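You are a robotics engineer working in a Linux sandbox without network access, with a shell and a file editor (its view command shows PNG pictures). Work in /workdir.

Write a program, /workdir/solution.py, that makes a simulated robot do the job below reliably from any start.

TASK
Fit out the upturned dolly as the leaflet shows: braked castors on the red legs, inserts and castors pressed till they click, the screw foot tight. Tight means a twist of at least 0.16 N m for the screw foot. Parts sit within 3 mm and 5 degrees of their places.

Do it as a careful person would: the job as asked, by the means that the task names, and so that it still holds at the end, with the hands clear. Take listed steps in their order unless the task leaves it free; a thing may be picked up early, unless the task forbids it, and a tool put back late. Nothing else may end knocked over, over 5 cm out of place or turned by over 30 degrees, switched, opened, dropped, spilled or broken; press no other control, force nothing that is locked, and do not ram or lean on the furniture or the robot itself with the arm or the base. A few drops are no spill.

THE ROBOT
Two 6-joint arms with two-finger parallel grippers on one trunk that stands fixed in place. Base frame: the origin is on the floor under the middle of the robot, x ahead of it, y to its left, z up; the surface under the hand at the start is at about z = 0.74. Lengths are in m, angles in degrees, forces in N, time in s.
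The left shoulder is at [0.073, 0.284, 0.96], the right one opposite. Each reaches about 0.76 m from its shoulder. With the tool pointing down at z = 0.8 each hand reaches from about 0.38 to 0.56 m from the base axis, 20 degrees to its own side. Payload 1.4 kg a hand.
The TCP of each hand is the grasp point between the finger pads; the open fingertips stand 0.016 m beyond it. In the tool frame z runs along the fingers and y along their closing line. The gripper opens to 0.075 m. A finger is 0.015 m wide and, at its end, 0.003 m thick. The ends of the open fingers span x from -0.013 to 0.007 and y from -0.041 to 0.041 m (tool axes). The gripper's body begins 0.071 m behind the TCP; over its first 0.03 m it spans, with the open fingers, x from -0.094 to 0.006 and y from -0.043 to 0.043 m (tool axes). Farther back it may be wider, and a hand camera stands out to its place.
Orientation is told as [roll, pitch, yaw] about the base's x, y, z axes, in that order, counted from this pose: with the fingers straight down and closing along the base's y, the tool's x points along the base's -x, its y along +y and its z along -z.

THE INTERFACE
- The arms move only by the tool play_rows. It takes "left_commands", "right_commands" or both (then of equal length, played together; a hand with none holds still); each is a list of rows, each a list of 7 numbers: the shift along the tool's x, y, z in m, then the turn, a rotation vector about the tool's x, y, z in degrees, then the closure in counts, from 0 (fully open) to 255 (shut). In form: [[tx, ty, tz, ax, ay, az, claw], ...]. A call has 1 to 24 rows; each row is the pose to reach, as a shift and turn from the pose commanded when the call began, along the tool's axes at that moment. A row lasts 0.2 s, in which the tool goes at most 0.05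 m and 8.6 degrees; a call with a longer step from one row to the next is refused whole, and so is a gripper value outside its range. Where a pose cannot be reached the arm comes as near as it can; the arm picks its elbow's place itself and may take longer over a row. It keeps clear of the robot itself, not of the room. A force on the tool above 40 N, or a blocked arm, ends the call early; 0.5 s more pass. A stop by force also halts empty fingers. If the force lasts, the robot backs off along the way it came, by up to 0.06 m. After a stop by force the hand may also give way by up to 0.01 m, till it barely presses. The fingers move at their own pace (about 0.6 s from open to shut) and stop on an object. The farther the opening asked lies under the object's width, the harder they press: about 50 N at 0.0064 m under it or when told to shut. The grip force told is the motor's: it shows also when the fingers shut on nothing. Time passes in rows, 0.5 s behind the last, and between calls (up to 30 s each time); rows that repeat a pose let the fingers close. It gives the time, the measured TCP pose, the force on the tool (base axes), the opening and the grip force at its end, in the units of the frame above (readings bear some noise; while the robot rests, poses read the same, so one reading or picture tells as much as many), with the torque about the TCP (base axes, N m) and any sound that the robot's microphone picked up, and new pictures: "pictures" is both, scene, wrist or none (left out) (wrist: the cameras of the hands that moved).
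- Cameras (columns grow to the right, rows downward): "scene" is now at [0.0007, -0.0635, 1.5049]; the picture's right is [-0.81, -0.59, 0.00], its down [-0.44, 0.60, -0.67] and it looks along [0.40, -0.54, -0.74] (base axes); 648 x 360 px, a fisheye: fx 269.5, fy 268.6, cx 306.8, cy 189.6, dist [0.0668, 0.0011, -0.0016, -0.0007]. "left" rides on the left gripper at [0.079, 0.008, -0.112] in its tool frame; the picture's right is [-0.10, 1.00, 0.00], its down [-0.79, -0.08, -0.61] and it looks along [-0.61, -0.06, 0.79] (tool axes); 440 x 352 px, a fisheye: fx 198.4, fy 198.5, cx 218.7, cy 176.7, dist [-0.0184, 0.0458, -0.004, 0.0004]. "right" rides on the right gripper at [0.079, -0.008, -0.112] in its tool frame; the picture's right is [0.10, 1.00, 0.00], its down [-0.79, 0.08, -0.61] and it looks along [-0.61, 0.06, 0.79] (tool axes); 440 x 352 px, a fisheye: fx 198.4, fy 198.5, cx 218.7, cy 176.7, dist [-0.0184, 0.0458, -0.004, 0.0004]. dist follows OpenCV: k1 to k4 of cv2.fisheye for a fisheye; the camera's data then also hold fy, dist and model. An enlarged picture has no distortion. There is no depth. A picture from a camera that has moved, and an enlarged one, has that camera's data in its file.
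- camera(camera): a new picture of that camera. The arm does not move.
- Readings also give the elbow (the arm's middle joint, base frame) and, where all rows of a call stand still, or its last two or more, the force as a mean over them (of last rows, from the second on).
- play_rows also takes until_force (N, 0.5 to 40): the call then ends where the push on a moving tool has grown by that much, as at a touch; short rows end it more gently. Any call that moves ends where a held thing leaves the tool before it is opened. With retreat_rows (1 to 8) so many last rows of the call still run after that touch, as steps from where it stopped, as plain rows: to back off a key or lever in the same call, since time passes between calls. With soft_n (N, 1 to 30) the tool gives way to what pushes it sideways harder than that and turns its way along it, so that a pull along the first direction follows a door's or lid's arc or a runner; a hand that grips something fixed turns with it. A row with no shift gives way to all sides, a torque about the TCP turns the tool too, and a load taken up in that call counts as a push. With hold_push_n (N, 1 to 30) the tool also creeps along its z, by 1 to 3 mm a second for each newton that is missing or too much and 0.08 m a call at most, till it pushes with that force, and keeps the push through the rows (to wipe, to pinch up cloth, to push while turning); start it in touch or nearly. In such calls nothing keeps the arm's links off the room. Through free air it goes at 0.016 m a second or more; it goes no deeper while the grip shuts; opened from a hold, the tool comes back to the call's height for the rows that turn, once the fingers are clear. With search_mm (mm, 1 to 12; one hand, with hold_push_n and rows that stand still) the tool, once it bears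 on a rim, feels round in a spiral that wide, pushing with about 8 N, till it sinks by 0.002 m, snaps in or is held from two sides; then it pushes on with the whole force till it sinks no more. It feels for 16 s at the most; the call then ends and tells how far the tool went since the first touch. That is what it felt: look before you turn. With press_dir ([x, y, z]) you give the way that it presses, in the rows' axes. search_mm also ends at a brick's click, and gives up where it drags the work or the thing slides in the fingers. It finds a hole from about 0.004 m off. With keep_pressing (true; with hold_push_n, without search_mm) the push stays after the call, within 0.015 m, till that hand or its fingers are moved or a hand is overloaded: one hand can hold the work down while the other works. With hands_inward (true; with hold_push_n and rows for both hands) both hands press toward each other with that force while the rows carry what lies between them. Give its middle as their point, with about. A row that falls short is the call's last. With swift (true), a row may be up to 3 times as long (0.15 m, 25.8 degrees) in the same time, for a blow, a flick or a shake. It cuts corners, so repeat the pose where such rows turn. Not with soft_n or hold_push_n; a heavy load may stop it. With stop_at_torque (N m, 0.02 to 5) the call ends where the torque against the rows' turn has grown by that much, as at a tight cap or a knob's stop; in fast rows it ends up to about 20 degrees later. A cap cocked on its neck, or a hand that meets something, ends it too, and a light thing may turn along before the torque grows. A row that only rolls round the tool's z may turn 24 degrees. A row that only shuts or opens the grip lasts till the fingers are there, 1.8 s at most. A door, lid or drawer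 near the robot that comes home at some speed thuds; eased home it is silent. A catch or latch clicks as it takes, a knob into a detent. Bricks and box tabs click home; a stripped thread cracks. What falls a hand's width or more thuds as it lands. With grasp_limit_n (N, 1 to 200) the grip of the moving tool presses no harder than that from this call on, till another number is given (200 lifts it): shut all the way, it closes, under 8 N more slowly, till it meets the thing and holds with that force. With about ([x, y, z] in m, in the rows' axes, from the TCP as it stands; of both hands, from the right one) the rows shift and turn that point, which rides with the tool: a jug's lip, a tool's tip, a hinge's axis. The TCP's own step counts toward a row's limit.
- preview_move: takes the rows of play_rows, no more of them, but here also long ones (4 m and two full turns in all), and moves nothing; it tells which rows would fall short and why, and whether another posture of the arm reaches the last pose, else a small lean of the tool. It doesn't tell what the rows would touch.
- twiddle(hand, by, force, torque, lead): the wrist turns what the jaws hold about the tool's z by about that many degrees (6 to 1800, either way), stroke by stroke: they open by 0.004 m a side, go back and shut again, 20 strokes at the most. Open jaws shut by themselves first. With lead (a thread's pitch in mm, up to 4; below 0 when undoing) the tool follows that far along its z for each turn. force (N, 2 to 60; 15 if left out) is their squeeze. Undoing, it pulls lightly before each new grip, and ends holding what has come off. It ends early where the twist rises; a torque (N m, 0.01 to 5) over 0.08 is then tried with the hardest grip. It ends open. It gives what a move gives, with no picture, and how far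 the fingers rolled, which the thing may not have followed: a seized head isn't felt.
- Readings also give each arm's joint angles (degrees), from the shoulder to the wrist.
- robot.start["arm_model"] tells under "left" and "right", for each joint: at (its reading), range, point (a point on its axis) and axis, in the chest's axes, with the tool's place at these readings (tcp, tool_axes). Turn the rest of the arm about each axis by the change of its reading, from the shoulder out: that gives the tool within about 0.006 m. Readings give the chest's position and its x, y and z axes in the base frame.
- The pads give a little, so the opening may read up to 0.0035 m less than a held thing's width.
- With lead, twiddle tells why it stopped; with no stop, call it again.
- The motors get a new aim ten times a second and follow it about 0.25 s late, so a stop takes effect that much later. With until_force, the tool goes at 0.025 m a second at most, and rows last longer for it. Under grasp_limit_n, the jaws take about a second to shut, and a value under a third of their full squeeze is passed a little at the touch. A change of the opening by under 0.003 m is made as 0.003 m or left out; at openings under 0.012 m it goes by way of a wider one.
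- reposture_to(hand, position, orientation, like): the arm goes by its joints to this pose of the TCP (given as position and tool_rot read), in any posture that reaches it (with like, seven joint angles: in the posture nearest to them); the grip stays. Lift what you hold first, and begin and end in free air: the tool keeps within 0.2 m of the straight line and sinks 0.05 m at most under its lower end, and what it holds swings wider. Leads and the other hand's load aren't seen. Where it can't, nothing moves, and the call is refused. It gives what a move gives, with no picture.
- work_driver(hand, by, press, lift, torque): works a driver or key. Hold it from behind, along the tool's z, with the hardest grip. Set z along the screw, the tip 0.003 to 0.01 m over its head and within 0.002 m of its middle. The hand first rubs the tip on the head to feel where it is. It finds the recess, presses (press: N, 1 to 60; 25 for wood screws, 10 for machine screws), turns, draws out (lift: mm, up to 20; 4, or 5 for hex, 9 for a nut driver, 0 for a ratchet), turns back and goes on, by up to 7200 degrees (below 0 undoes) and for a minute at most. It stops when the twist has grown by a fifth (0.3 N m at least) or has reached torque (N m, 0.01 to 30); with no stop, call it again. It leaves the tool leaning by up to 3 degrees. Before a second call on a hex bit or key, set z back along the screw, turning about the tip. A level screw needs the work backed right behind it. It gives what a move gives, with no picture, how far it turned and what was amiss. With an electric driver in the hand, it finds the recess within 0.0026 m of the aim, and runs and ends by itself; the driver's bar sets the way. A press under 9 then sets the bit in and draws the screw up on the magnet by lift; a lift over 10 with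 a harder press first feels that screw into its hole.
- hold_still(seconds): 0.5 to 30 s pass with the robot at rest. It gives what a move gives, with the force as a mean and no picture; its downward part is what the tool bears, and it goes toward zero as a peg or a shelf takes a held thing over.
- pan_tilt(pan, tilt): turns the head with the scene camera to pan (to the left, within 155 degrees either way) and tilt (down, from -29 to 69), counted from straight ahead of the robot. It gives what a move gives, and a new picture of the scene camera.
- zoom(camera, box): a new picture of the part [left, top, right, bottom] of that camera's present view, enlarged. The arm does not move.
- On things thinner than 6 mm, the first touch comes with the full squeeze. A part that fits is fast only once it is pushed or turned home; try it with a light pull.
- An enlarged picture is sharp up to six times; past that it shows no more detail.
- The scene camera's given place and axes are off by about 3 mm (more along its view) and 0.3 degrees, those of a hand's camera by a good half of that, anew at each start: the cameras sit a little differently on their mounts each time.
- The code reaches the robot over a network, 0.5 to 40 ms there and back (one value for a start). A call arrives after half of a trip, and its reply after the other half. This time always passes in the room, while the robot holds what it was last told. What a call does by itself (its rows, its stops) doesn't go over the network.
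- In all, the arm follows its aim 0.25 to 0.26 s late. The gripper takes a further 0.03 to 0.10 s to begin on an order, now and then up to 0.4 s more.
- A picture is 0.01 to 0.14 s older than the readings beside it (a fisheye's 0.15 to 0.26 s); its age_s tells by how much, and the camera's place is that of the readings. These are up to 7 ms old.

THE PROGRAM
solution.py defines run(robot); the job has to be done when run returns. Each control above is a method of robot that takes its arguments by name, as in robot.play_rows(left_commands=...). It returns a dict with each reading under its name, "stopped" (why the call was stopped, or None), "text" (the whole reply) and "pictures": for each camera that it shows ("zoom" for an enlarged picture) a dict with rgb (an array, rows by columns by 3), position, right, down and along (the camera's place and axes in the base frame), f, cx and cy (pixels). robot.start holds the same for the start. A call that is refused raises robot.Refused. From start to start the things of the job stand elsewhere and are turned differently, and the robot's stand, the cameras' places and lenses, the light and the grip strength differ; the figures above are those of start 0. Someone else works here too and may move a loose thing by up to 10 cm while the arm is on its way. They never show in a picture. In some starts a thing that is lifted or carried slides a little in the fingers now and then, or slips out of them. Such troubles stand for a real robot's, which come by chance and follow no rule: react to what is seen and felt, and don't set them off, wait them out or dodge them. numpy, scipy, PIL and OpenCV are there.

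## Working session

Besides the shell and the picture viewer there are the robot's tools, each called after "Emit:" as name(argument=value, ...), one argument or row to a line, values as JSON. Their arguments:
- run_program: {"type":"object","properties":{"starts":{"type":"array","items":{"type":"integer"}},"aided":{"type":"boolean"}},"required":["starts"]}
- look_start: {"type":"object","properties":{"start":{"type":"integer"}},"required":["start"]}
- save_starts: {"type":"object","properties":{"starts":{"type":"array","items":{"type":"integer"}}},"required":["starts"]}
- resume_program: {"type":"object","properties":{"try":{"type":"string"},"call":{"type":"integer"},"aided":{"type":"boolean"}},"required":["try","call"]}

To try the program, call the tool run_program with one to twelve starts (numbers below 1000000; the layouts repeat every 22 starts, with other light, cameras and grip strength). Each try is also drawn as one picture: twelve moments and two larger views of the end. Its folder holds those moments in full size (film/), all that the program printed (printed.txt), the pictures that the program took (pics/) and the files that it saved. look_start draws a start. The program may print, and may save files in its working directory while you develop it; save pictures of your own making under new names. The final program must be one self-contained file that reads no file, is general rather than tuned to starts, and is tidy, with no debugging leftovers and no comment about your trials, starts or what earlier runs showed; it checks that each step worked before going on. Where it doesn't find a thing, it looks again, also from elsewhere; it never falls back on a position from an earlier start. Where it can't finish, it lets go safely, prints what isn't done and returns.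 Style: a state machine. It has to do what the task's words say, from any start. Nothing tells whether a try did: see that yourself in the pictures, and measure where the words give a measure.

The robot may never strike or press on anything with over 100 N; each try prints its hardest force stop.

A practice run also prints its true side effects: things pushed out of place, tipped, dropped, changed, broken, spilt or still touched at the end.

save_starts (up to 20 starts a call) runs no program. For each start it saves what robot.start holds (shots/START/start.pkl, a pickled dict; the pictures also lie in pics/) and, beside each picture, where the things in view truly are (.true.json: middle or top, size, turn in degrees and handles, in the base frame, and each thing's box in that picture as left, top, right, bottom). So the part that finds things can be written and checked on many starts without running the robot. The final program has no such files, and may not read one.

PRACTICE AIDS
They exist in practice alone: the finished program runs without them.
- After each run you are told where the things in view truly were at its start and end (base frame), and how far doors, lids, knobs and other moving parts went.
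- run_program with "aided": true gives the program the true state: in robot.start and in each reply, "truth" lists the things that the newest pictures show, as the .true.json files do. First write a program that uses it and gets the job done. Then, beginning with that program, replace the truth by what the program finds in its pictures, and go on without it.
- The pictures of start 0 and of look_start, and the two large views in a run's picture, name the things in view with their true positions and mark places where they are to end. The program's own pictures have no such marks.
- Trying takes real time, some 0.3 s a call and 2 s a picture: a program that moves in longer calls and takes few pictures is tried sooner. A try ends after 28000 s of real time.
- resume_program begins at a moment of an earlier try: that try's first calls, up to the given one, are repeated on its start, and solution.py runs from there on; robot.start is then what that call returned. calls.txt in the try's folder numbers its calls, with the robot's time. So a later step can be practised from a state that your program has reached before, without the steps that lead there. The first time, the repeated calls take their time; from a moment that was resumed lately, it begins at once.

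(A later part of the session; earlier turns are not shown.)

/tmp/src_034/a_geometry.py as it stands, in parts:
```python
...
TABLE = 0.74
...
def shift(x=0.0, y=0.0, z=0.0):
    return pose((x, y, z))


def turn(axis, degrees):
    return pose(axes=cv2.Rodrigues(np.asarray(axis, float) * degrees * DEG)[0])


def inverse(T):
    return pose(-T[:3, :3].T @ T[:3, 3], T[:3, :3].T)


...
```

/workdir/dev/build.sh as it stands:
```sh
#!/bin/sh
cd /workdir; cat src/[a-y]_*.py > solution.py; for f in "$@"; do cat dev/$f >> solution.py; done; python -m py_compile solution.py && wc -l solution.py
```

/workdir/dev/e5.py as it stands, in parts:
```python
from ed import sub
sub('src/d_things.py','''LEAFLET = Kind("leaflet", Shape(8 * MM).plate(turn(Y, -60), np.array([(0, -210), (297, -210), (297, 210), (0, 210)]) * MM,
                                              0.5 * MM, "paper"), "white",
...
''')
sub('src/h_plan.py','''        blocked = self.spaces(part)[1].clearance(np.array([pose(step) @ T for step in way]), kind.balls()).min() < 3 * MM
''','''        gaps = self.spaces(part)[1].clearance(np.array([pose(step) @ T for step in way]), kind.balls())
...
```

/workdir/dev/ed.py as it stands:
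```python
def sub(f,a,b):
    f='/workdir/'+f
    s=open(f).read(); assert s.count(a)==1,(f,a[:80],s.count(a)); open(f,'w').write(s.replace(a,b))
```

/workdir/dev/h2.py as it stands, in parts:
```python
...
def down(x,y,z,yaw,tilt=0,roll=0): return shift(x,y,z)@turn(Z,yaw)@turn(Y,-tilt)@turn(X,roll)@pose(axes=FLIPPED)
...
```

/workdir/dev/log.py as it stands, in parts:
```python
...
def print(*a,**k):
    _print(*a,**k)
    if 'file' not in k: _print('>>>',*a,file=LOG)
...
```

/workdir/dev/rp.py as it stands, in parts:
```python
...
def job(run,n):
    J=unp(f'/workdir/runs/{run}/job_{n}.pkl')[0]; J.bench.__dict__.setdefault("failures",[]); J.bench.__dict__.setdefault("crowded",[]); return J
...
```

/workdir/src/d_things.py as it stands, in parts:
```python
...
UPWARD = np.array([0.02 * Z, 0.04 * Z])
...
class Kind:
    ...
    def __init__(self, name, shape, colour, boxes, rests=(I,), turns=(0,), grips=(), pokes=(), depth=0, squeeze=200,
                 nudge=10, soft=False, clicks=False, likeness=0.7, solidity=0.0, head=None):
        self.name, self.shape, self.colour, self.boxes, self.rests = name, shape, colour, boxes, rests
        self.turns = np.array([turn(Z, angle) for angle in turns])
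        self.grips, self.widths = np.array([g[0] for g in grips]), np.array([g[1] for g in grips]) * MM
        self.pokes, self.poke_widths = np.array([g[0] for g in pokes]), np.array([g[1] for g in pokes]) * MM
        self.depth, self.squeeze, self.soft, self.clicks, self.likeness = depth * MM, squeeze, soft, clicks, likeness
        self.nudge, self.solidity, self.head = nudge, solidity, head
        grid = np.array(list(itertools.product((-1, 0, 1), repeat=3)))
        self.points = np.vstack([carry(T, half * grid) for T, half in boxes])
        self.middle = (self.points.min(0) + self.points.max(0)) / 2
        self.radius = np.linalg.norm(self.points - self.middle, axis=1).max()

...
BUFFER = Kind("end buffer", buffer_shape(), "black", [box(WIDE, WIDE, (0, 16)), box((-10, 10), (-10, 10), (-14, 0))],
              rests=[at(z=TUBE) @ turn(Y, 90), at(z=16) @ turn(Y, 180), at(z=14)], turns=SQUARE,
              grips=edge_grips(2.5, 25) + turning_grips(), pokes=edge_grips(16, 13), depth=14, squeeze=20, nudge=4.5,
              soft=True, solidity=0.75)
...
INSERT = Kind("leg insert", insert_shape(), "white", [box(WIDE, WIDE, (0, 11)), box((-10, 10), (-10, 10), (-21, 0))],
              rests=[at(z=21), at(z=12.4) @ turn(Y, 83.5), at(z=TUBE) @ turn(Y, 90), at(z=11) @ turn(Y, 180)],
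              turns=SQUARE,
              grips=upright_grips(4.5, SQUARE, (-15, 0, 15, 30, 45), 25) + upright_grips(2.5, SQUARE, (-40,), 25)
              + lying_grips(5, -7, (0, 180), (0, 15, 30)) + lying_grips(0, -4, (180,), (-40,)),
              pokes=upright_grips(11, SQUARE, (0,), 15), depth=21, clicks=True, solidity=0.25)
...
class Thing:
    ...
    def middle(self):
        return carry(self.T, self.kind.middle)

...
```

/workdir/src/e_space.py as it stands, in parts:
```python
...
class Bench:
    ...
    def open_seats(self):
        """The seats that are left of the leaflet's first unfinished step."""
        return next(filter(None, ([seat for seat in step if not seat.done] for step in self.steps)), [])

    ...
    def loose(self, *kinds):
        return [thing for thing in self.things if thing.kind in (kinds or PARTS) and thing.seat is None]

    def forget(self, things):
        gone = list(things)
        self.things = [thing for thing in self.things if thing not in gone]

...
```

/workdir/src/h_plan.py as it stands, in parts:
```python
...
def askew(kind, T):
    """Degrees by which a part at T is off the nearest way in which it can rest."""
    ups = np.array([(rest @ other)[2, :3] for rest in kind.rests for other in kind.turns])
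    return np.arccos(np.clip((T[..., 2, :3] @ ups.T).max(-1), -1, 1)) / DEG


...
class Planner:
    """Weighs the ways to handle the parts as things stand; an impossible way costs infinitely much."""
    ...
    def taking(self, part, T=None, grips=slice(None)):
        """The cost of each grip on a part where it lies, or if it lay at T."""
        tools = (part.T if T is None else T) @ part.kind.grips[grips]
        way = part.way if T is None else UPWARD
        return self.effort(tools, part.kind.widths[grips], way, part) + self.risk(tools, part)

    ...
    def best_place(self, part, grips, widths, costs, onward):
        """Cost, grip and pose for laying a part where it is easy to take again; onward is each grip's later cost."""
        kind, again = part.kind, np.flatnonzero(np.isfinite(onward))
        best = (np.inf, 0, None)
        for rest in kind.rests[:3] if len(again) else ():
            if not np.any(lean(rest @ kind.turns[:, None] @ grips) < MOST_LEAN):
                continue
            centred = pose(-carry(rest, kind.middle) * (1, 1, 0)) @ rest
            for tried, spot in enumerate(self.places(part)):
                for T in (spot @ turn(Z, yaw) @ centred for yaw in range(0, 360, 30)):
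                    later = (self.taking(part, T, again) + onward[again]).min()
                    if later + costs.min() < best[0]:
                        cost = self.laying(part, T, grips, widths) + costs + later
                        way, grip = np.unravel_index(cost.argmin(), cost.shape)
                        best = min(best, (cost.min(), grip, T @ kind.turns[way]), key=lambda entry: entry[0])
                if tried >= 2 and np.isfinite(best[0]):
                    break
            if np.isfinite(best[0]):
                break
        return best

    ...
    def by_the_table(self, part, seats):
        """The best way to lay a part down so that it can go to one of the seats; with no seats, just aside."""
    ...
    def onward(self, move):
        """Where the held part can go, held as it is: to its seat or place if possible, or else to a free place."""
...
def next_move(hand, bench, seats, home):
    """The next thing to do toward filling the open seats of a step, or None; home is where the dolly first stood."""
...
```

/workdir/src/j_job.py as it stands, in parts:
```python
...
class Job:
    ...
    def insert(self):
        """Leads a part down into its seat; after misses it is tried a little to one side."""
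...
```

```bash
cd /workdir/dev; cat > w11.py <<'E'
from rp import *
for run,n,kind,rest in (('046_start15',66,BUFFER,1),('046_start10',303,INSERT,3)):
  J=job(run,n); B=J.bench; B.failures=[]
  p=B.loose(kind)[0]; B.forget(B.loose(kind)[1:])
  for xy in ((.344,-.559),(.37,-.06),(.22,-.72)):
    for yaw in (0,30,60):
      p.T=shift(*xy,TABLE)@turn(Z,yaw)@kind.rests[rest]; p.way=UPWARD; P=Planner(J.hand,B)
      tk=P.taking(p); m=P.by_the_table(p,B.open_seats()) if np.isfinite(tk).any() else None
      print(kind.name,xy,yaw,np.sort(tk)[:3].round(),m and round(m.cost))
E
python w11.py
```

```text
end buffer (0.344, -0.559) 0 [inf inf inf] None
end buffer (0.344, -0.559) 30 [inf inf inf] None
end buffer (0.344, -0.559) 60 [inf inf inf] None
end buffer (0.37, -0.06) 0 [91. inf inf] None
end buffer (0.37, -0.06) 30 [inf inf inf] None
end buffer (0.37, -0.06) 60 [inf inf inf] None
end buffer (0.22, -0.72) 0 [74. inf inf] 197
end buffer (0.22, -0.72) 30 [inf inf inf] None
end buffer (0.22, -0.72) 60 [86. inf inf] 210
leg insert (0.344, -0.559) 0 [inf inf inf] None
leg insert (0.344, -0.559) 30 [inf inf inf] None
leg insert (0.344, -0.559) 60 [inf inf inf] None
leg insert (0.37, -0.06) 0 [inf inf inf] None
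leg insert (0.37, -0.06) 30 [inf inf inf] None
leg insert (0.37, -0.06) 60 [inf inf inf] None
leg insert (0.22, -0.72) 0 [inf inf inf] None
leg insert (0.22, -0.72) 30 [inf inf inf] None
leg insert (0.22, -0.72) 60 [inf inf inf] None
```

```bash
cd /workdir/dev; cat > w11.py <<'E'
from rp import *
for run,n,kind,rest in (('046_start15',66,BUFFER,1),('046_start10',146,BUFFER,1),('046_start10',303,INSERT,3),('046_start17',145,INSERT,3),('046_start17',145,INSERT,1))[int(sys.argv[1])::2]:
  J=job(run,n); B=J.bench; B.failures=[]; H=J.hand
  odd=[p for p in B.loose(kind) if (p.T[2,2]<.9 if kind is INSERT else abs(p.T[2,2])>.9)]; p=odd[0]
  B.forget([q for q in B.loose(kind) if q is not p])
  p.T=shift(*p.middle()[:2],TABLE)@turn(Z,10)@kind.rests[rest]; p.way=UPWARD; print(run,n,kind.name,rest)
  for k in range(4):
    t0=time.time(); m=next_move(H,B,B.open_seats(),J.home)
    if m.seat: print('   seat',round(m.cost)); break
    how='table'
    if m.place is None:
        how='fish'; B.forget([p]); H.part,H.hold,H.span=p,inverse(m.grip),m.width; H.arm.width=m.width
        m2=Planner(H,B).onward(m); H.part=None; B.things.append(p); m.place=m2.place; m.cost=m2.cost
    print('  ',how,m.part.kind.name,round(m.cost),m.place[:3,3].round(3),m.place[:3,2].round(2),'%.0fs'%(time.time()-t0)); m.part.T=m.place
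E
timeout 250 python w11.py 0 > /tmp/wa.txt 2>&1 & timeout 250 python w11.py 1 > /tmp/wb.txt 2>&1; wait; cat /tmp/wa.txt /tmp/wb.txt
```

```text
046_start15 66 end buffer 1
   fish end buffer 84 [ 0.345 -0.585  0.756] [-0.  0. -1.] 3s
   table end buffer 207 [ 0.219 -0.61   0.752] [1. 0. 0.] 9s
   seat 12
046_start10 303 leg insert 3
   fish leg insert 0 [ 0.37  -0.06   0.752] [ 0. -0. -1.] 3s
   fish leg insert 0 [ 0.37  -0.06   0.752] [ 0. -0. -1.] 3s
   fish leg insert 0 [ 0.37  -0.06   0.752] [ 0. -0. -1.] 3s
   fish leg insert 0 [ 0.37  -0.06   0.752] [ 0. -0. -1.] 3s
046_start17 145 leg insert 1
   table leg insert 331 [ 0.366 -0.033  0.752] [-0.86  0.5   0.11] 3s
   seat 165
046_start10 146 end buffer 1
   fish end buffer 74 [ 0.37  -0.035  0.756] [-0.  0. -1.] 4s
   table bumper ring 41 [0.27 0.04 0.74] [0. 0. 1.] 22s
   table bumper ring 40 [0.345 0.04  0.74 ] [0. 0. 1.] 11s
   table bumper ring 40 [ 0.445 -0.06   0.74 ] [0. 0. 1.] 14s
046_start17 145 leg insert 3
   fish leg insert 0 [ 0.345 -0.035  0.752] [ 0. -0. -1.] 3s
   fish leg insert 0 [ 0.345 -0.035  0.752] [ 0. -0. -1.] 3s
   fish leg insert 0 [ 0.345 -0.035  0.752] [ 0. -0. -1.] 3s
   fish leg insert 0 [ 0.345 -0.035  0.752] [ 0. -0. -1.] 3s
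```

```bash
cd /workdir; python - <<'E'
import sys; sys.path.insert(0,'dev')
from ed import sub
sub('src/d_things.py','''        self.turns = np.array([turn(Z, angle) for angle in turns])
''','''        self.lays = rests[:3]    # the rests that it is worth laying down in
        self.turns = np.array([turn(Z, angle) for angle in turns])
''')
sub('src/h_plan.py','kind.rests[:3] if','kind.lays if')
sub('src/h_plan.py','for rest in kind.rests for other in kind.turns','for rest in kind.lays for other in kind.turns')
sub('src/h_plan.py','off the nearest way in which it can rest.','off the nearest way in which it is laid down.')
E
dev/build.sh; cd dev; sed -i 's/\[int(sys.argv\[1\])::2\]/[2+int(sys.argv[1]):3+int(sys.argv[1])]/; s/for k in range(4)/for k in range(1)/' w11.py; timeout 250 python w11.py 0 > /tmp/wa.txt 2>&1 & timeout 250 python w11.py 1 > /tmp/wb.txt 2>&1; wait; cat /tmp/wa.txt /tmp/wb.txt; (timeout 280 python p1.py 3 > /tmp/pa.txt 2>&1 & timeout 280 python p1.py 10 > /tmp/pb.txt 2>&1; wait); cut -c1-150 /tmp/pa.txt /tmp/pb.txt
```

```text
2491 solution.py
046_start10 303 leg insert 3
   fish leg insert 180 [ 0.373 -0.062  0.759] [ 0.55 -0.46 -0.7 ] 4s
046_start17 145 leg insert 3
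   fish leg insert 175 [ 0.348 -0.037  0.759] [ 0.66 -0.38 -0.64] 3s
3 1 25s max 4.8 (b57/0) b17/0 b145/40 | (i40/0) SLIDE40 b94/30 (b104/15) b34/10 | f0/0 | r0/0 r0/0 r0/0 (r117/30) r0/0 | i0/0 i0/0 i0/0 i120/30 | c0/0
10 1 23s max 5.6 b39/20 (b57/0) b17/0 | SLIDE33 (b80/0) b40/20 (i40/0) (b205/40) b79/30 | f0/0 | r0/0 r0/0 r10/0 (r111/30) r0/0 | i0/0 i0/0 i0/0 i60/1
```

```bash
cd /workdir; dev/build.sh; python dev/lint.py; awk 'length>120' solution.py; python -c "import solution" && grep -n "open(\|pickle\|truth\|x_wedge\|\.save(" solution.py; head -30 solution.py; tail -5 solution.py; cp -r src dev/old/src_047
```

```text
2491 solution.py
once: ['check', 'choose', 'grasp', 'plug', 'poke', 'press', 'recover', 'release', 'survey', 'tighten']
undefined: ['trouble']
attr never read set()
import copy
import enum
import functools
import itertools

import cv2
import numpy as np
from scipy.ndimage import maximum_filter, maximum_filter1d
from scipy.spatial import ConvexHull
from scipy.spatial.transform import Rotation

MM = 0.001
DEG = np.pi / 180
X, Y, Z = np.eye(3)
TABLE = 0.74


# ---------------------------------------------------------------- rigid poses (4 x 4 matrices)

def pose(position=(0, 0, 0), axes=None):
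    T = np.eye(4)
    T[:3, 3] = position
    if axes is not None:
        T[:3, :3] = axes
    return T


def shift(x=0.0, y=0.0, z=0.0):
    return pose((x, y, z))

        return State.END


def run(robot):
    Job(robot).run()
```

Emit:
run_program(
  starts=[42,43,57,58,59,60,61,62,66,67,68,70],
)

```text
start 42: the program ran to its end; ended at 1449 s after 708 calls; force stops 0; side effects: none; picture: runs/047_start42/film.png
truly, at the start (base frame, m): end buffer middle [0.23, -0.752, 0.752], turned -96.0 degrees; bumper ring middle [0.242, 0.01, 0.748], turned -117.0 degrees; end buffer middle [0.294, -0.765, 0.752], turned 107.0 degrees; bumper ring middle [0.334, 0.033, 0.748], turned -123.0 degrees; end buffer middle [0.357, -0.722, 0.752], turned -84.0 degrees; bumper ring middle [0.401, -0.057, 0.748], turned -102.0 degrees; end buffer middle [0.327, -0.603, 0.752], turned 91.0 degrees; bumper ring middle [0.573, 0.002, 0.748], turned -90.0 degrees; leg insert middle [0.222, -0.564, 0.756], turned -66.0 degrees; plain castor middle [0.256, -0.176, 0.792], turned -88.0 degrees; leg insert middle [0.213, -0.626, 0.756], turned -79.0 degrees; plain castor middle [0.442, -0.169, 0.792], turned -88.0 degrees; leg insert middle [0.335, -0.649, 0.756], turned -97.0 degrees; braked castor middle [0.318, -0.177, 0.792], turned -88.0 degrees; leg insert middle [0.42, -0.666, 0.756], turned -68.0 degrees; braked castor middle [0.504, -0.17, 0.792], turned -88.0 degrees
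truly, at the end (base frame, m): end buffer middle [0.461, -0.592, 0.752], turned 91.0 degrees; bumper ring middle [0.28, -0.556, 0.773], turned -179.0 degrees; end buffer middle [0.281, -0.595, 0.752], turned 91.0 degrees; bumper ring middle [0.276, -0.312, 0.773], turned 91.0 degrees; end buffer middle [0.276, -0.272, 0.752], turned -89.0 degrees; bumper ring middle [0.456, -0.309, 0.773], turned 91.0 degrees; end buffer middle [0.456, -0.268, 0.752], turned -92.0 degrees; bumper ring middle [0.46, -0.552, 0.773], turned -179.0 degrees; leg insert middle [0.276, -0.311, 0.799], turned -179.0 degrees; plain castor middle [0.277, -0.322, 0.838], turned -89.0 degrees; leg insert middle [0.456, -0.309, 0.799], turned -179.0 degrees; plain castor middle [0.456, -0.319, 0.838], turned -89.0 degrees; leg insert middle [0.28, -0.555, 0.799], turned -89.0 degrees; braked castor middle [0.28, -0.569, 0.838], turned -88.0 degrees; leg insert middle [0.46, -0.553, 0.799], turned 1.0 degrees; braked castor middle [0.46, -0.566, 0.838], turned -89.0 degrees
The dolly is fitted out.

start 43: the program ran to its end; ended at 1341 s after 669 calls; force stops 0; side effects: none; picture: runs/047_start43/film.png
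truly, at the start (base frame, m): end buffer middle [0.279, -0.604, 0.752], turned -89.0 degrees; bumper ring middle [0.251, -0.017, 0.748], turned -98.0 degrees; end buffer middle [0.256, -0.736, 0.752], turned 91.0 degrees; bumper ring middle [0.33, 0.032, 0.748], turned -82.0 degrees; end buffer middle [0.495, -0.61, 0.752], turned -127.0 degrees; bumper ring middle [0.418, 0.014, 0.748], turned -84.0 degrees; end buffer middle [0.4, -0.742, 0.752], turned 72.0 degrees; bumper ring middle [0.502, -0.045, 0.748], turned -79.0 degrees; leg insert middle [0.345, -0.717, 0.756], turned -98.0 degrees; plain castor middle [0.262, -0.143, 0.792], turned -91.0 degrees; leg insert middle [0.313, -0.666, 0.756], turned -63.0 degrees; plain castor middle [0.448, -0.145, 0.792], turned -91.0 degrees; leg insert middle [0.4, -0.605, 0.756], turned -67.0 degrees; braked castor middle [0.324, -0.147, 0.792], turned -91.0 degrees; leg insert middle [0.438, -0.681, 0.756], turned -59.0 degrees; braked castor middle [0.51, -0.149, 0.792], turned -91.0 degrees
truly, at the end (base frame, m): end buffer middle [0.278, -0.591, 0.752], turned 90.0 degrees; bumper ring middle [0.279, -0.308, 0.773], turned 179.0 degrees; end buffer middle [0.459, -0.592, 0.752], turned 90.0 degrees; bumper ring middle [0.278, -0.552, 0.773], turned 89.0 degrees; end buffer middle [0.46, -0.269, 0.752], turned -89.0 degrees; bumper ring middle [0.459, -0.309, 0.773], turned 179.0 degrees; end buffer middle [0.28, -0.268, 0.752], turned -89.0 degrees; bumper ring middle [0.458, -0.552, 0.773], turned 0.0 degrees; leg insert middle [0.279, -0.552, 0.799], turned -91.0 degrees; plain castor middle [0.46, -0.319, 0.838], turned -90.0 degrees; leg insert middle [0.28, -0.308, 0.799], turned 180.0 degrees; plain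 castor middle [0.28, -0.318, 0.838], turned -91.0 degrees; leg insert middle [0.46, -0.309, 0.799], turned 180.0 degrees; braked castor middle [0.279, -0.566, 0.838], turned -89.0 degrees; leg insert middle [0.459, -0.553, 0.799], turned -91.0 degrees; braked castor middle [0.459, -0.566, 0.838], turned -90.0 degrees
The dolly is fitted out.

start 57: the program ran to its end; ended at 1488 s after 729 calls; force stops 0; side effects: none; picture: runs/047_start57/film.png
truly, at the start (base frame, m): end buffer middle [0.326, -0.6, 0.752], turned -109.0 degrees; bumper ring middle [0.244, -0.003, 0.748], turned -107.0 degrees; end buffer middle [0.249, -0.711, 0.752], turned 104.0 degrees; bumper ring middle [0.342, 0.006, 0.748], turned -89.0 degrees; end buffer middle [0.383, -0.758, 0.752], turned -96.0 degrees; bumper ring middle [0.425, -0.02, 0.748], turned -75.0 degrees; end buffer middle [0.457, -0.747, 0.752], turned 92.0 degrees; bumper ring middle [0.615, -0.1, 0.748], turned -100.0 degrees; leg insert middle [0.334, -0.732, 0.756], turned -70.0 degrees; plain castor middle [0.258, -0.144, 0.792], turned -87.0 degrees; leg insert middle [0.277, -0.603, 0.756], turned -87.0 degrees; plain castor middle [0.444, -0.133, 0.792], turned -87.0 degrees; leg insert middle [0.464, -0.61, 0.756], turned -78.0 degrees; braked castor middle [0.32, -0.144, 0.792], turned -87.0 degrees; leg insert middle [0.417, -0.696, 0.756], turned -65.0 degrees; braked castor middle [0.506, -0.133, 0.792], turned -87.0 degrees
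truly, at the end (base frame, m): end buffer middle [0.277, -0.59, 0.752], turned 89.0 degrees; bumper ring middle [0.277, -0.551, 0.773], turned 89.0 degrees; end buffer middle [0.458, -0.593, 0.752], turned 90.0 degrees; bumper ring middle [0.46, -0.31, 0.773], turned 179.0 degrees; end buffer middle [0.46, -0.27, 0.752], turned -90.0 degrees; bumper ring middle [0.28, -0.308, 0.773], turned 179.0 degrees; end buffer middle [0.28, -0.268, 0.752], turned -91.0 degrees; bumper ring middle [0.457, -0.554, 0.773], turned -1.0 degrees; plain castor middle [0.46, -0.32, 0.838], turned -90.0 degrees; plain castor middle [0.28, -0.318, 0.838], turned -91.0 degrees; braked castor middle [0.278, -0.565, 0.838], turned -90.0 degrees; leg insert middle [0.458, -0.553, 0.799], turned -91.0 degrees; braked castor middle [0.458, -0.567, 0.838], turned -91.0 degrees; screw foot middle [0.369, -0.43, 0.82], turned -1.0 degrees; dolly frame middle [0.369, -0.43, 0.772], turned -91.0 degrees
The dolly is fitted out.

start 58: the program ran to its end; ended at 1430 s after 733 calls; force stops 0; side effects: none; picture: runs/047_start58/film.png
truly, at the start (base frame, m): end buffer middle [0.255, -0.714, 0.752], turned -77.0 degrees; bumper ring middle [0.242, -0.034, 0.748], turned -110.0 degrees; end buffer middle [0.347, -0.608, 0.752], turned 67.0 degrees; bumper ring middle [0.336, -0.007, 0.748], turned -83.0 degrees; end buffer middle [0.343, -0.768, 0.752], turned -112.0 degrees; bumper ring middle [0.422, 0.001, 0.748], turned -106.0 degrees; end buffer middle [0.349, -0.704, 0.752], turned 68.0 degrees; bumper ring middle [0.567, -0.012, 0.748], turned -52.0 degrees; leg insert middle [0.233, -0.583, 0.756], turned -93.0 degrees; plain castor middle [0.248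, -0.152, 0.792], turned -88.0 degrees; leg insert middle [0.294, -0.585, 0.756], turned -76.0 degrees; plain castor middle [0.434, -0.146, 0.792], turned -88.0 degrees; leg insert middle [0.364, -0.655, 0.756], turned -87.0 degrees; braked castor middle [0.31, -0.153, 0.792], turned -88.0 degrees; leg insert middle [0.554, -0.584, 0.756], turned -80.0 degrees; braked castor middle [0.496, -0.148, 0.792], turned -88.0 degrees
truly, at the end (base frame, m): end buffer middle [0.276, -0.59, 0.752], turned 89.0 degrees; bumper ring middle [0.276, -0.551, 0.773], turned 89.0 degrees; end buffer middle [0.46, -0.269, 0.752], turned -91.0 degrees; bumper ring middle [0.459, -0.309, 0.773], turned 179.0 degrees; end buffer middle [0.279, -0.268, 0.752], turned -90.0 degrees; bumper ring middle [0.279, -0.307, 0.773], turned 89.0 degrees; end buffer middle [0.456, -0.592, 0.752], turned 89.0 degrees; bumper ring middle [0.456, -0.553, 0.773], turned 179.0 degrees; leg insert middle [0.459, -0.309, 0.799], turned -91.0 degrees; plain castor middle [0.279, -0.317, 0.838], turned -91.0 degrees; leg insert middle [0.279, -0.307, 0.799], turned 179.0 degrees; plain castor middle [0.459, -0.319, 0.838], turned -91.0 degrees; leg insert middle [0.276, -0.551, 0.799], turned 180.0 degrees; braked castor middle [0.276, -0.565, 0.838], turned -90.0 degrees; leg insert middle [0.456, -0.553, 0.799], turned 179.0 degrees; braked castor middle [0.456, -0.567, 0.838], turned -90.0 degrees
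The dolly is fitted out.

start 59: the program ran to its end; ended at 3484 s after 965 calls; force stops 0; side effects: none; picture: runs/047_start59/film.png
truly, at the start (base frame, m): end buffer middle [0.238, -0.719, 0.752], turned -120.0 degrees; bumper ring middle [0.248, -0.009, 0.748], turned -83.0 degrees; end buffer middle [0.299, -0.737, 0.752], turned 127.0 degrees; bumper ring middle [0.34, 0.026, 0.748], turned -84.0 degrees; end buffer middle [0.488, -0.681, 0.752], turned -91.0 degrees; bumper ring middle [0.42, 0.031, 0.748], turned -89.0 degrees; end buffer middle [0.411, -0.776, 0.752], turned 55.0 degrees; bumper ring middle [0.58, -0.024, 0.748], turned -58.0 degrees; leg insert middle [0.236, -0.672, 0.756], turned -94.0 degrees; plain castor middle [0.232, -0.171, 0.792], turned -77.0 degrees; leg insert middle [0.296, -0.635, 0.756], turned -97.0 degrees; plain castor middle [0.413, -0.13, 0.792], turned -77.0 degrees; leg insert middle [0.433, -0.602, 0.756], turned -81.0 degrees; braked castor middle [0.293, -0.16, 0.792], turned -77.0 degrees; leg insert middle [0.442, -0.669, 0.756], turned -121.0 degrees; braked castor middle [0.474, -0.119, 0.792], turned -77.0 degrees
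truly, at the end (base frame, m): end buffer middle [0.459, -0.584, 0.752], turned 91.0 degrees; bumper ring middle [0.273, -0.302, 0.773], turned -179.0 degrees; end buffer middle [0.279, -0.585, 0.752], turned 91.0 degrees; bumper ring middle [0.278, -0.546, 0.773], turned 92.0 degrees; end buffer middle [0.272, -0.262, 0.752], turned -91.0 degrees; bumper ring middle [0.452, -0.298, 0.773], turned -179.0 degrees; end buffer middle [0.451, -0.259, 0.752], turned -88.0 degrees; bumper ring middle [0.458, -0.542, 0.773], turned -89.0 degrees; leg insert middle [0.452, -0.298, 0.799], turned -179.0 degrees; plain castor middle [0.273, -0.313, 0.838], turned -89.0 degrees; leg insert middle [0.278, -0.546, 0.799], turned -179.0 degrees; plain castor middle [0.453, -0.308, 0.838], turned -89.0 degrees; leg insert middle [0.272, -0.302, 0.799], turned -179.0 degrees; braked castor middle [0.279, -0.56, 0.838], turned -88.0 degrees; leg insert middle [0.458, -0.542, 0.799], turned -179.0 degrees; braked castor middle [0.459, -0.555, 0.838], turned -88.0 degrees
The dolly is fitted out.

start 60: the program ran to its end; ended at 1397 s after 705 calls; force stops 0; side effects: none; picture: runs/047_start60/film.png
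truly, at the start (base frame, m): end buffer middle [0.247, -0.707, 0.752], turned -101.0 degrees; bumper ring middle [0.231, 0.028, 0.748], turned -116.0 degrees; end buffer middle [0.298, -0.781, 0.752], turned 81.0 degrees; bumper ring middle [0.337, 0.032, 0.748], turned -85.0 degrees; end buffer middle [0.333, -0.731, 0.752], turned -75.0 degrees; bumper ring middle [0.419, 0.015, 0.748], turned -87.0 degrees; end buffer middle [0.384, -0.77, 0.752], turned 83.0 degrees; bumper ring middle [0.517, 0.029, 0.748], turned -100.0 degrees; leg insert middle [0.257, -0.595, 0.756], turned -79.0 degrees; plain castor middle [0.276, -0.122, 0.792], turned -90.0 degrees; leg insert middle [0.366, -0.609, 0.756], turned -104.0 degrees; plain castor middle [0.462, -0.123, 0.792], turned -90.0 degrees; leg insert middle [0.483, -0.632, 0.756], turned -110.0 degrees; braked castor middle [0.338, -0.126, 0.792], turned -90.0 degrees; leg insert middle [0.427, -0.654, 0.756], turned -57.0 degrees; braked castor middle [0.524, -0.127, 0.792], turned -90.0 degrees
truly, at the end (base frame, m): end buffer middle [0.279, -0.588, 0.752], turned 90.0 degrees; bumper ring middle [0.459, -0.55, 0.773], turned 90.0 degrees; end buffer middle [0.459, -0.59, 0.752], turned 90.0 degrees; bumper ring middle [0.461, -0.307, 0.773], turned 179.0 degrees; end buffer middle [0.461, -0.267, 0.752], turned -90.0 degrees; bumper ring middle [0.281, -0.306, 0.773], turned 179.0 degrees; end buffer middle [0.281, -0.266, 0.752], turned -90.0 degrees; bumper ring middle [0.28, -0.55, 0.773], turned 90.0 degrees; plain castor middle [0.281, -0.316, 0.838], turned -90.0 degrees; plain castor middle [0.461, -0.317, 0.838], turned -90.0 degrees; leg insert middle [0.459, -0.55, 0.799], turned 180.0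 degrees; braked castor middle [0.28, -0.563, 0.838], turned -89.0 degrees; braked castor middle [0.459, -0.564, 0.838], turned -90.0 degrees; screw foot middle [0.37, -0.428, 0.82], turned -47.0 degrees; dolly frame middle [0.37, -0.428, 0.772], turned -90.0 degrees
The dolly is fitted out.

start 61: the program ran to its end; ended at 1372 s after 667 calls; force stops 0; side effects: none; picture: runs/047_start61/film.png
truly, at the start (base frame, m): end buffer middle [0.243, -0.761, 0.752], turned -63.0 degrees; bumper ring middle [0.243, -0.011, 0.748], turned -94.0 degrees; end buffer middle [0.301, -0.766, 0.752], turned 74.0 degrees; bumper ring middle [0.32, 0.032, 0.748], turned -99.0 degrees; end buffer middle [0.348, -0.732, 0.752], turned -101.0 degrees; bumper ring middle [0.42, -0.006, 0.748], turned -100.0 degrees; end buffer middle [0.463, -0.747, 0.752], turned 67.0 degrees; bumper ring middle [0.514, 0.015, 0.748], turned -116.0 degrees; leg insert middle [0.222, -0.578, 0.756], turned -106.0 degrees; plain castor middle [0.229, -0.119, 0.792], turned -93.0 degrees; leg insert middle [0.296, -0.704, 0.756], turned -94.0 degrees; plain castor middle [0.415, -0.128, 0.792], turned -93.0 degrees; leg insert middle [0.293, -0.587, 0.756], turned -107.0 degrees; braked castor middle [0.291, -0.126, 0.792], turned -93.0 degrees; leg insert middle [0.528, -0.524, 0.756], turned -44.0 degrees; braked castor middle [0.477, -0.134, 0.792], turned -93.0 degrees
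truly, at the end (base frame, m): end buffer middle [0.279, -0.575, 0.752], turned 90.0 degrees; bumper ring middle [0.278, -0.536, 0.773], turned 90.0 degrees; end buffer middle [0.459, -0.576, 0.752], turned 90.0 degrees; bumper ring middle [0.46, -0.294, 0.773], turned 89.0 degrees; end buffer middle [0.28, -0.253, 0.752], turned -89.0 degrees; bumper ring middle [0.28, -0.293, 0.773], turned 180.0 degrees; end buffer middle [0.461, -0.254, 0.752], turned -90.0 degrees; bumper ring middle [0.459, -0.538, 0.773], turned 90.0 degrees; leg insert middle [0.46, -0.293, 0.799], turned 89.0 degrees; plain castor middle [0.28, -0.303, 0.838], turned -90.0 degrees; leg insert middle [0.279, -0.536, 0.799], turned 179.0 degrees; plain castor middle [0.46, -0.304, 0.838], turned -90.0 degrees; leg insert middle [0.28, -0.292, 0.799], turned 90.0 degrees; braked castor middle [0.279, -0.55, 0.838], turned -89.0 degrees; leg insert middle [0.459, -0.537, 0.799], turned -1.0 degrees; braked castor middle [0.459, -0.551, 0.838], turned -90.0 degrees
The dolly is fitted out.

start 62: the program ran to its end; ended at 1410 s after 689 calls; force stops 0; side effects: none; picture: runs/047_start62/film.png
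truly, at the start (base frame, m): end buffer middle [0.254, -0.741, 0.752], turned -104.0 degrees; bumper ring middle [0.245, 0.0, 0.748], turned -101.0 degrees; end buffer middle [0.303, -0.716, 0.752], turned 74.0 degrees; bumper ring middle [0.342, 0.021, 0.748], turned -89.0 degrees; end buffer middle [0.359, -0.607, 0.752], turned -105.0 degrees; bumper ring middle [0.422, 0.007, 0.748], turned -95.0 degrees; end buffer middle [0.468, -0.738, 0.752], turned 60.0 degrees; bumper ring middle [0.579, -0.132, 0.748], turned -89.0 degrees; leg insert middle [0.212, -0.662, 0.756], turned -87.0 degrees; plain castor middle [0.245, -0.135, 0.792], turned -86.0 degrees; leg insert middle [0.204, -0.528, 0.756], turned -90.0 degrees; plain castor middle [0.43, -0.122, 0.792], turned -86.0 degrees; leg insert middle [0.477, -0.685, 0.756], turned -117.0 degrees; braked castor middle [0.307, -0.134, 0.792], turned -86.0 degrees; leg insert middle [0.411, -0.604, 0.756], turned -66.0 degrees; braked castor middle [0.492, -0.121, 0.792], turned -86.0 degrees
truly, at the end (base frame, m): end buffer middle [0.459, -0.573, 0.752], turned 90.0 degrees; bumper ring middle [0.279, -0.533, 0.773], turned -180.0 degrees; end buffer middle [0.279, -0.573, 0.752], turned 90.0 degrees; bumper ring middle [0.46, -0.291, 0.773], turned 90.0 degrees; end buffer middle [0.46, -0.251, 0.752], turned -90.0 degrees; bumper ring middle [0.28, -0.29, 0.773], turned 90.0 degrees; end buffer middle [0.28, -0.25, 0.752], turned -90.0 degrees; bumper ring middle [0.459, -0.534, 0.773], turned -91.0 degrees; leg insert middle [0.46, -0.29, 0.799], turned 180.0 degrees; plain castor middle [0.46, -0.301, 0.838], turned -90.0 degrees; leg insert middle [0.279, -0.534, 0.799], turned 0.0 degrees;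 plain castor middle [0.28, -0.3, 0.838], turned -90.0 degrees; leg insert middle [0.459, -0.534, 0.799], turned 180.0 degrees; braked castor middle [0.28, -0.547, 0.838], turned -89.0 degrees; leg insert middle [0.28, -0.29, 0.799], turned -180.0 degrees; braked castor middle [0.459, -0.548, 0.838], turned -90.0 degrees
The dolly is fitted out.

start 66: the program ran to its end; ended at 1431 s after 705 calls; force stops 0; side effects: none; picture: runs/047_start66/film.png
truly, at the start (base frame, m): end buffer middle [0.256, -0.701, 0.752], turned -86.0 degrees; bumper ring middle [0.228, 0.021, 0.748], turned -99.0 degrees; end buffer middle [0.259, -0.758, 0.752], turned 106.0 degrees; bumper ring middle [0.333, 0.031, 0.748], turned -79.0 degrees; end buffer middle [0.373, -0.75, 0.752], turned -70.0 degrees; bumper ring middle [0.416, -0.018, 0.748], turned -94.0 degrees; end buffer middle [0.494, -0.719, 0.752], turned 65.0 degrees; bumper ring middle [0.557, 0.009, 0.748], turned -68.0 degrees; leg insert middle [0.306, -0.698, 0.756], turned -91.0 degrees; plain castor middle [0.24, -0.119, 0.792], turned -97.0 degrees; leg insert middle [0.223, -0.605, 0.756], turned -118.0 degrees; plain castor middle [0.424, -0.143, 0.792], turned -97.0 degrees; leg insert middle [0.358, -0.62, 0.756], turned -74.0 degrees; braked castor middle [0.301, -0.13, 0.792], turned -97.0 degrees; leg insert middle [0.308, -0.624, 0.756], turned -70.0 degrees; braked castor middle [0.486, -0.154, 0.792], turned -97.0 degrees
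truly, at the end (base frame, m): end buffer middle [0.278, -0.588, 0.752], turned 90.0 degrees; bumper ring middle [0.458, -0.551, 0.773], turned 180.0 degrees; end buffer middle [0.458, -0.589, 0.752], turned 89.0 degrees; bumper ring middle [0.28, -0.305, 0.773], turned 180.0 degrees; end buffer middle [0.281, -0.265, 0.752], turned -91.0 degrees; bumper ring middle [0.46, -0.306, 0.773], turned 179.0 degrees; end buffer middle [0.461, -0.267, 0.752], turned -90.0 degrees; bumper ring middle [0.278, -0.548, 0.773], turned 179.0 degrees; leg insert middle [0.458, -0.55, 0.799], turned 180.0 degrees; plain castor middle [0.281, -0.315, 0.838], turned -91.0 degrees; plain castor middle [0.461, -0.317, 0.838], turned -91.0 degrees; leg insert middle [0.461, -0.306, 0.799], turned 180.0 degrees; braked castor middle [0.278, -0.562, 0.838], turned -90.0 degrees; leg insert middle [0.281, -0.304, 0.799], turned 180.0 degrees; braked castor middle [0.458, -0.564, 0.838], turned -90.0 degrees; screw foot middle [0.37, -0.427, 0.82], turned -1.0 degrees
The dolly is fitted out.

start 67: the program ran to its end; ended at 1389 s after 693 calls; force stops 0; side effects: none; picture: runs/047_start67/film.png
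truly, at the start (base frame, m): end buffer middle [0.246, -0.753, 0.752], turned -110.0 degrees; bumper ring middle [0.236, -0.017, 0.748], turned -85.0 degrees; end buffer middle [0.301, -0.751, 0.752], turned 83.0 degrees; bumper ring middle [0.317, 0.023, 0.748], turned -83.0 degrees; end buffer middle [0.469, -0.767, 0.752], turned -92.0 degrees; bumper ring middle [0.424, 0.024, 0.748], turned -108.0 degrees; end buffer middle [0.475, -0.719, 0.752], turned 83.0 degrees; bumper ring middle [0.538, -0.011, 0.748], turned -83.0 degrees; leg insert middle [0.216, -0.692, 0.756], turned -112.0 degrees; plain castor middle [0.296, -0.13, 0.792], turned -87.0 degrees; leg insert middle [0.294, -0.626, 0.756], turned -125.0 degrees; plain castor middle [0.482, -0.122, 0.792], turned -87.0 degrees; leg insert middle [0.477, -0.652, 0.756], turned -99.0 degrees; braked castor middle [0.359, -0.131, 0.792], turned -87.0 degrees; leg insert middle [0.378, -0.71, 0.756], turned -59.0 degrees; braked castor middle [0.544, -0.122, 0.792], turned -87.0 degrees
truly, at the end (base frame, m): end buffer middle [0.28, -0.564, 0.752], turned 90.0 degrees; bumper ring middle [0.461, -0.281, 0.773], turned 180.0 degrees; end buffer middle [0.46, -0.565, 0.752], turned 90.0 degrees; bumper ring middle [0.281, -0.281, 0.773], turned 90.0 degrees; end buffer middle [0.281, -0.241, 0.752], turned -89.0 degrees; bumper ring middle [0.28, -0.524, 0.773], turned 90.0 degrees; end buffer middle [0.461, -0.242, 0.752], turned -90.0 degrees; bumper ring middle [0.459, -0.525, 0.773], turned -90.0 degrees; leg insert middle [0.461, -0.281, 0.799], turned 90.0 degrees; plain castor middle [0.281, -0.291, 0.838], turned -90.0 degrees; leg insert middle [0.28, -0.525, 0.799], turned 90.0 degrees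; plain castor middle [0.461, -0.292, 0.838], turned -91.0 degrees; leg insert middle [0.281, -0.281, 0.799], turned -180.0 degrees; braked castor middle [0.28, -0.538, 0.838], turned -89.0 degrees; leg insert middle [0.46, -0.525, 0.799], turned 180.0 degrees; braked castor middle [0.46, -0.539, 0.838], turned -90.0 degrees
grasp: the leg insert is no longer before the fingers
The dolly is fitted out.

start 68: the program ran to its end; ended at 1432 s after 728 calls; force stops 0; side effects: none; picture: runs/047_start68/film.png
truly, at the start (base frame, m): end buffer middle [0.249, -0.729, 0.752], turned -96.0 degrees; bumper ring middle [0.235, 0.015, 0.748], turned -83.0 degrees; end buffer middle [0.313, -0.713, 0.752], turned 75.0 degrees; bumper ring middle [0.324, 0.003, 0.748], turned -114.0 degrees; end buffer middle [0.375, -0.769, 0.752], turned -115.0 degrees; bumper ring middle [0.424, -0.021, 0.748], turned -90.0 degrees; end buffer middle [0.545, -0.721, 0.752], turned 54.0 degrees; bumper ring middle [0.56, -0.035, 0.748], turned -94.0 degrees; leg insert middle [0.378, -0.704, 0.756], turned -80.0 degrees; plain castor middle [0.258, -0.165, 0.792], turned -83.0 degrees; leg insert middle [0.293, -0.655, 0.756], turned -108.0 degrees; plain castor middle [0.443, -0.142, 0.792], turned -83.0 degrees; leg insert middle [0.381, -0.608, 0.756], turned -67.0 degrees; braked castor middle [0.32, -0.161, 0.792], turned -83.0 degrees; leg insert middle [0.446, -0.669, 0.756], turned -81.0 degrees; braked castor middle [0.505, -0.137, 0.792], turned -83.0 degrees
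truly, at the end (base frame, m): end buffer middle [0.46, -0.582, 0.752], turned 91.0 degrees; bumper ring middle [0.279, -0.545, 0.773], turned -179.0 degrees; end buffer middle [0.28, -0.584, 0.752], turned 90.0 degrees; bumper ring middle [0.456, -0.299, 0.773], turned 90.0 degrees; end buffer middle [0.456, -0.259, 0.752], turned -90.0 degrees; bumper ring middle [0.276, -0.301, 0.773], turned 91.0 degrees; end buffer middle [0.276, -0.262, 0.752], turned -89.0 degrees; bumper ring middle [0.459, -0.543, 0.773], turned -179.0 degrees; leg insert middle [0.46, -0.543, 0.799], turned 1.0 degrees; plain castor middle [0.277, -0.311, 0.838], turned -89.0 degrees; plain castor middle [0.457, -0.309, 0.838], turned -89.0 degrees; leg insert middle [0.28, -0.545, 0.799], turned -179.0 degrees; braked castor middle [0.28, -0.559, 0.838], turned -88.0 degrees; braked castor middle [0.46, -0.557, 0.838], turned -88.0 degrees; screw foot middle [0.368, -0.422, 0.82], turned -43.0 degrees; dolly frame middle [0.368, -0.422, 0.772], turned -89.0 degrees
grasp: the arm was stopped (stopped in row 7 (right hand): the held thing left the tool; the commanded pose is now the measured one)
The dolly is fitted out.

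start 70: the program ran to its end; ended at 1731 s after 844 calls; force stops 0; side effects: none; picture: runs/047_start70/film.png
truly, at the start (base frame, m): end buffer middle [0.251, -0.715, 0.752], turned -95.0 degrees; bumper ring middle [0.229, 0.023, 0.748], turned -85.0 degrees; end buffer middle [0.408, -0.788, 0.752], turned 74.0 degrees; bumper ring middle [0.32, 0.013, 0.748], turned -113.0 degrees; end buffer middle [0.346, -0.767, 0.752], turned -113.0 degrees; bumper ring middle [0.411, -0.032, 0.748], turned -95.0 degrees; end buffer middle [0.476, -0.659, 0.752], turned 88.0 degrees; bumper ring middle [0.552, -0.055, 0.748], turned -118.0 degrees; leg insert middle [0.223, -0.653, 0.756], turned -119.0 degrees; plain castor middle [0.229, -0.182, 0.792], turned -87.0 degrees; leg insert middle [0.233, -0.534, 0.756], turned -117.0 degrees; plain castor middle [0.415, -0.172, 0.792], turned -87.0 degrees; leg insert middle [0.334, -0.59, 0.756], turned -76.0 degrees; braked castor middle [0.292, -0.182, 0.792], turned -87.0 degrees; leg insert middle [0.5, -0.589, 0.756], turned -116.0 degrees; braked castor middle [0.477, -0.172, 0.792], turned -87.0 degrees
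truly, at the end (base frame, m): end buffer middle [0.282, -0.599, 0.752], turned 91.0 degrees; bumper ring middle [0.282, -0.559, 0.773], turned -179.0 degrees; end buffer middle [0.276, -0.276, 0.752], turned -91.0 degrees; bumper ring middle [0.456, -0.311, 0.773], turned 91.0 degrees; end buffer middle [0.456, -0.268, 0.752], turned -93.0 degrees; bumper ring middle [0.276, -0.316, 0.773], turned -179.0 degrees; end buffer middle [0.463, -0.595, 0.752], turned 91.0 degrees; bumper ring middle [0.461, -0.556, 0.773], turned 91.0 degrees; leg insert middle [0.276, -0.316, 0.799], turned -179.0 degrees; plain castor middle [0.277, -0.326, 0.838], turned -88.0 degrees; leg insert middle [0.282, -0.56, 0.799], turned -88.0 degrees; plain castor middle [0.457, -0.322, 0.838], turned -89.0 degrees; leg insert middle [0.456, -0.312, 0.799], turned -179.0 degrees; braked castor middle [0.282, -0.573, 0.838], turned -88.0 degrees; leg insert middle [0.462, -0.556, 0.799], turned -179.0 degrees; braked castor middle [0.462, -0.569, 0.838], turned -87.0 degrees
The dolly is fitted out.
```

```bash
cd /workdir; ls runs/047_start70 | head; ls -la --time-style=full-iso runs/047_start*/film.png | awk '{print $7,$9}'; cat > /tmp/ends.py <<'E'
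import numpy as np
D={42:([(.461,-.592,91),(.281,-.595,91),(.276,-.272,-89),(.456,-.268,-92)],[(.28,-.5555),(.276,-.3115),(.456,-.309),(.46,-.5525)]),
43:([(.278,-.591,90),(.459,-.592,90),(.46,-.269,-89),(.28,-.268,-89)],[(.2785,-.552),(.2795,-.308),(.4595,-.309),(.4585,-.5525)]),
57:([(.277,-.59,89),(.458,-.593,90),(.46,-.27,-90),(.28,-.268,-91)],[(.277,-.551),(.28,-.308),(.46,-.31),(.4575,-.5535)]),
58:([(.276,-.59,89),(.46,-.269,-91),(.279,-.268,-90),(.456,-.592,89)],[(.276,-.551),(.279,-.307),(.459,-.309),(.456,-.553)]),
59:([(.459,-.584,91),(.279,-.585,91),(.272,-.262,-91),(.451,-.259,-88)],[(.278,-.546),(.2725,-.302),(.452,-.298),(.458,-.542)]),
60:([(.279,-.588,90),(.459,-.59,90),(.461,-.267,-90),(.281,-.266,-90)],[(.28,-.55),(.281,-.306),(.461,-.307),(.459,-.55)]),
61:([(.279,-.575,90),(.459,-.576,90),(.28,-.253,-89),(.461,-.254,-90)],[(.2785,-.536),(.28,-.2925),(.46,-.2935),(.459,-.5375)]),
62:([(.459,-.573,90),(.279,-.573,90),(.46,-.251,-90),(.28,-.25,-90)],[(.279,-.5335),(.28,-.29),(.46,-.2905),(.459,-.534)]),
66:([(.278,-.588,90),(.458,-.589,89),(.281,-.265,-91),(.461,-.267,-90)],[(.278,-.548),(.2805,-.3045),(.4605,-.306),(.458,-.5505)]),
67:([(.28,-.564,90),(.46,-.565,90),(.281,-.241,-89),(.461,-.242,-90)],[(.28,-.5245),(.281,-.281),(.461,-.281),(.4595,-.525)]),
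68:([(.46,-.582,91),(.28,-.584,90),(.456,-.259,-90),(.276,-.262,-89)],[(.2795,-.545),(.276,-.301),(.456,-.299),(.4595,-.543)]),
70:([(.282,-.599,91),(.276,-.276,-91),(.456,-.268,-93),(.463,-.595,91)],[(.282,-.5595),(.276,-.316),(.456,-.3115),(.4615,-.556)])}
for s,(b,l) in D.items():
    l=np.array(l); c=l.mean(0); u=l[1]+l[2]-l[0]-l[3]; u/=np.linalg.norm(u); v=np.array([u[1],-u[0]]); a=np.degrees(np.arctan2(-u[0],u[1]))
    out=[]
    for x,y,t in b:
        d=np.array([x,y])-c; out.append('%.1f/%.1f/%.1f°'%((abs(d@u)-.161)*1e3,(abs(d@v)-.09)*1e3,(t-a+45)%90-45))
    print(s,'dolly %.1f°'%a,'proud/side/angle',' '.join(out))
E
python /tmp/ends.py; cat runs/047_start70/printed.txt; tail -3 runs/047_start70/calls.txt
```

```text
calls.txt
film
film.png
pics
printed.txt
solution.py
00:00:00.000000000 runs/047_start42/film.png
00:00:00.000000000 runs/047_start43/film.png
00:00:00.000000000 runs/047_start57/film.png
00:00:00.000000000 runs/047_start58/film.png
00:00:00.000000000 runs/047_start59/film.png
00:00:00.000000000 runs/047_start60/film.png
00:00:00.000000000 runs/047_start61/film.png
00:00:00.000000000 runs/047_start62/film.png
00:00:00.000000000 runs/047_start66/film.png
00:00:00.000000000 runs/047_start67/film.png
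00:00:00.000000000 runs/047_start68/film.png
00:00:00.000000000 runs/047_start70/film.png
42 dolly 0.9° proud/side/angle 0.4/0.4/0.1° 0.4/-0.3/0.1° 0.6/-0.6/0.1° 1.7/0.7/-2.9°
43 dolly -0.2° proud/side/angle -0.0/0.3/0.2° 0.3/0.7/0.2° 0.7/0.3/1.2° 1.0/-0.3/1.2°
57 dolly -0.6° proud/side/angle -0.6/-0.2/-0.4° 0.4/1.2/0.6° 0.6/-0.4/0.6° 0.6/0.5/-0.4°
58 dolly -0.7° proud/side/angle 0.1/-0.5/-0.3° 1.1/0.5/-0.3° -0.1/0.5/0.7° -0.1/0.5/-0.3°
59 dolly 1.3° proud/side/angle 3.2/0.0/-0.3° -0.1/-0.1/-0.3° 1.1/-0.7/-2.3° -0.1/-0.3/0.7°
60 dolly -0.4° proud/side/angle -0.7/0.3/0.4° 0.2/-0.3/0.4° 0.8/-0.2/0.4° 0.7/0.2/0.4°
61 dolly -0.3° proud/side/angle -0.4/-0.4/0.3° -0.3/0.5/0.3° 0.4/0.2/1.3° 0.3/0.8/0.3°
62 dolly -0.2° proud/side/angle -0.4/0.2/0.2° 0.4/-0.2/0.2° 0.4/-0.2/0.2° 0.6/0.2/0.2°
66 dolly -0.6° proud/side/angle 0.7/-0.4/0.6° -0.2/0.4/-0.4° 0.3/-0.1/-0.4° 0.2/0.1/0.6°
67 dolly -0.3° proud/side/angle 0.6/-0.5/0.3° 0.7/0.5/0.3° 0.4/0.2/1.3° 0.3/-0.2/0.3°
68 dolly 0.8° proud/side/angle 0.3/-0.1/0.2° -0.3/0.1/-0.8° 0.7/0.6/-0.8° 0.3/-0.6/0.2°
70 dolly 1.3° proud/side/angle 0.2/0.7/-0.3° 0.9/-0.9/-2.3° 4.7/1.1/-4.3° 0.4/0.3/-0.3°
The dolly is fitted out.
842 1724.9 s zoom
843 1726.8 s play_rows
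844 1730.5 s play_rows
```

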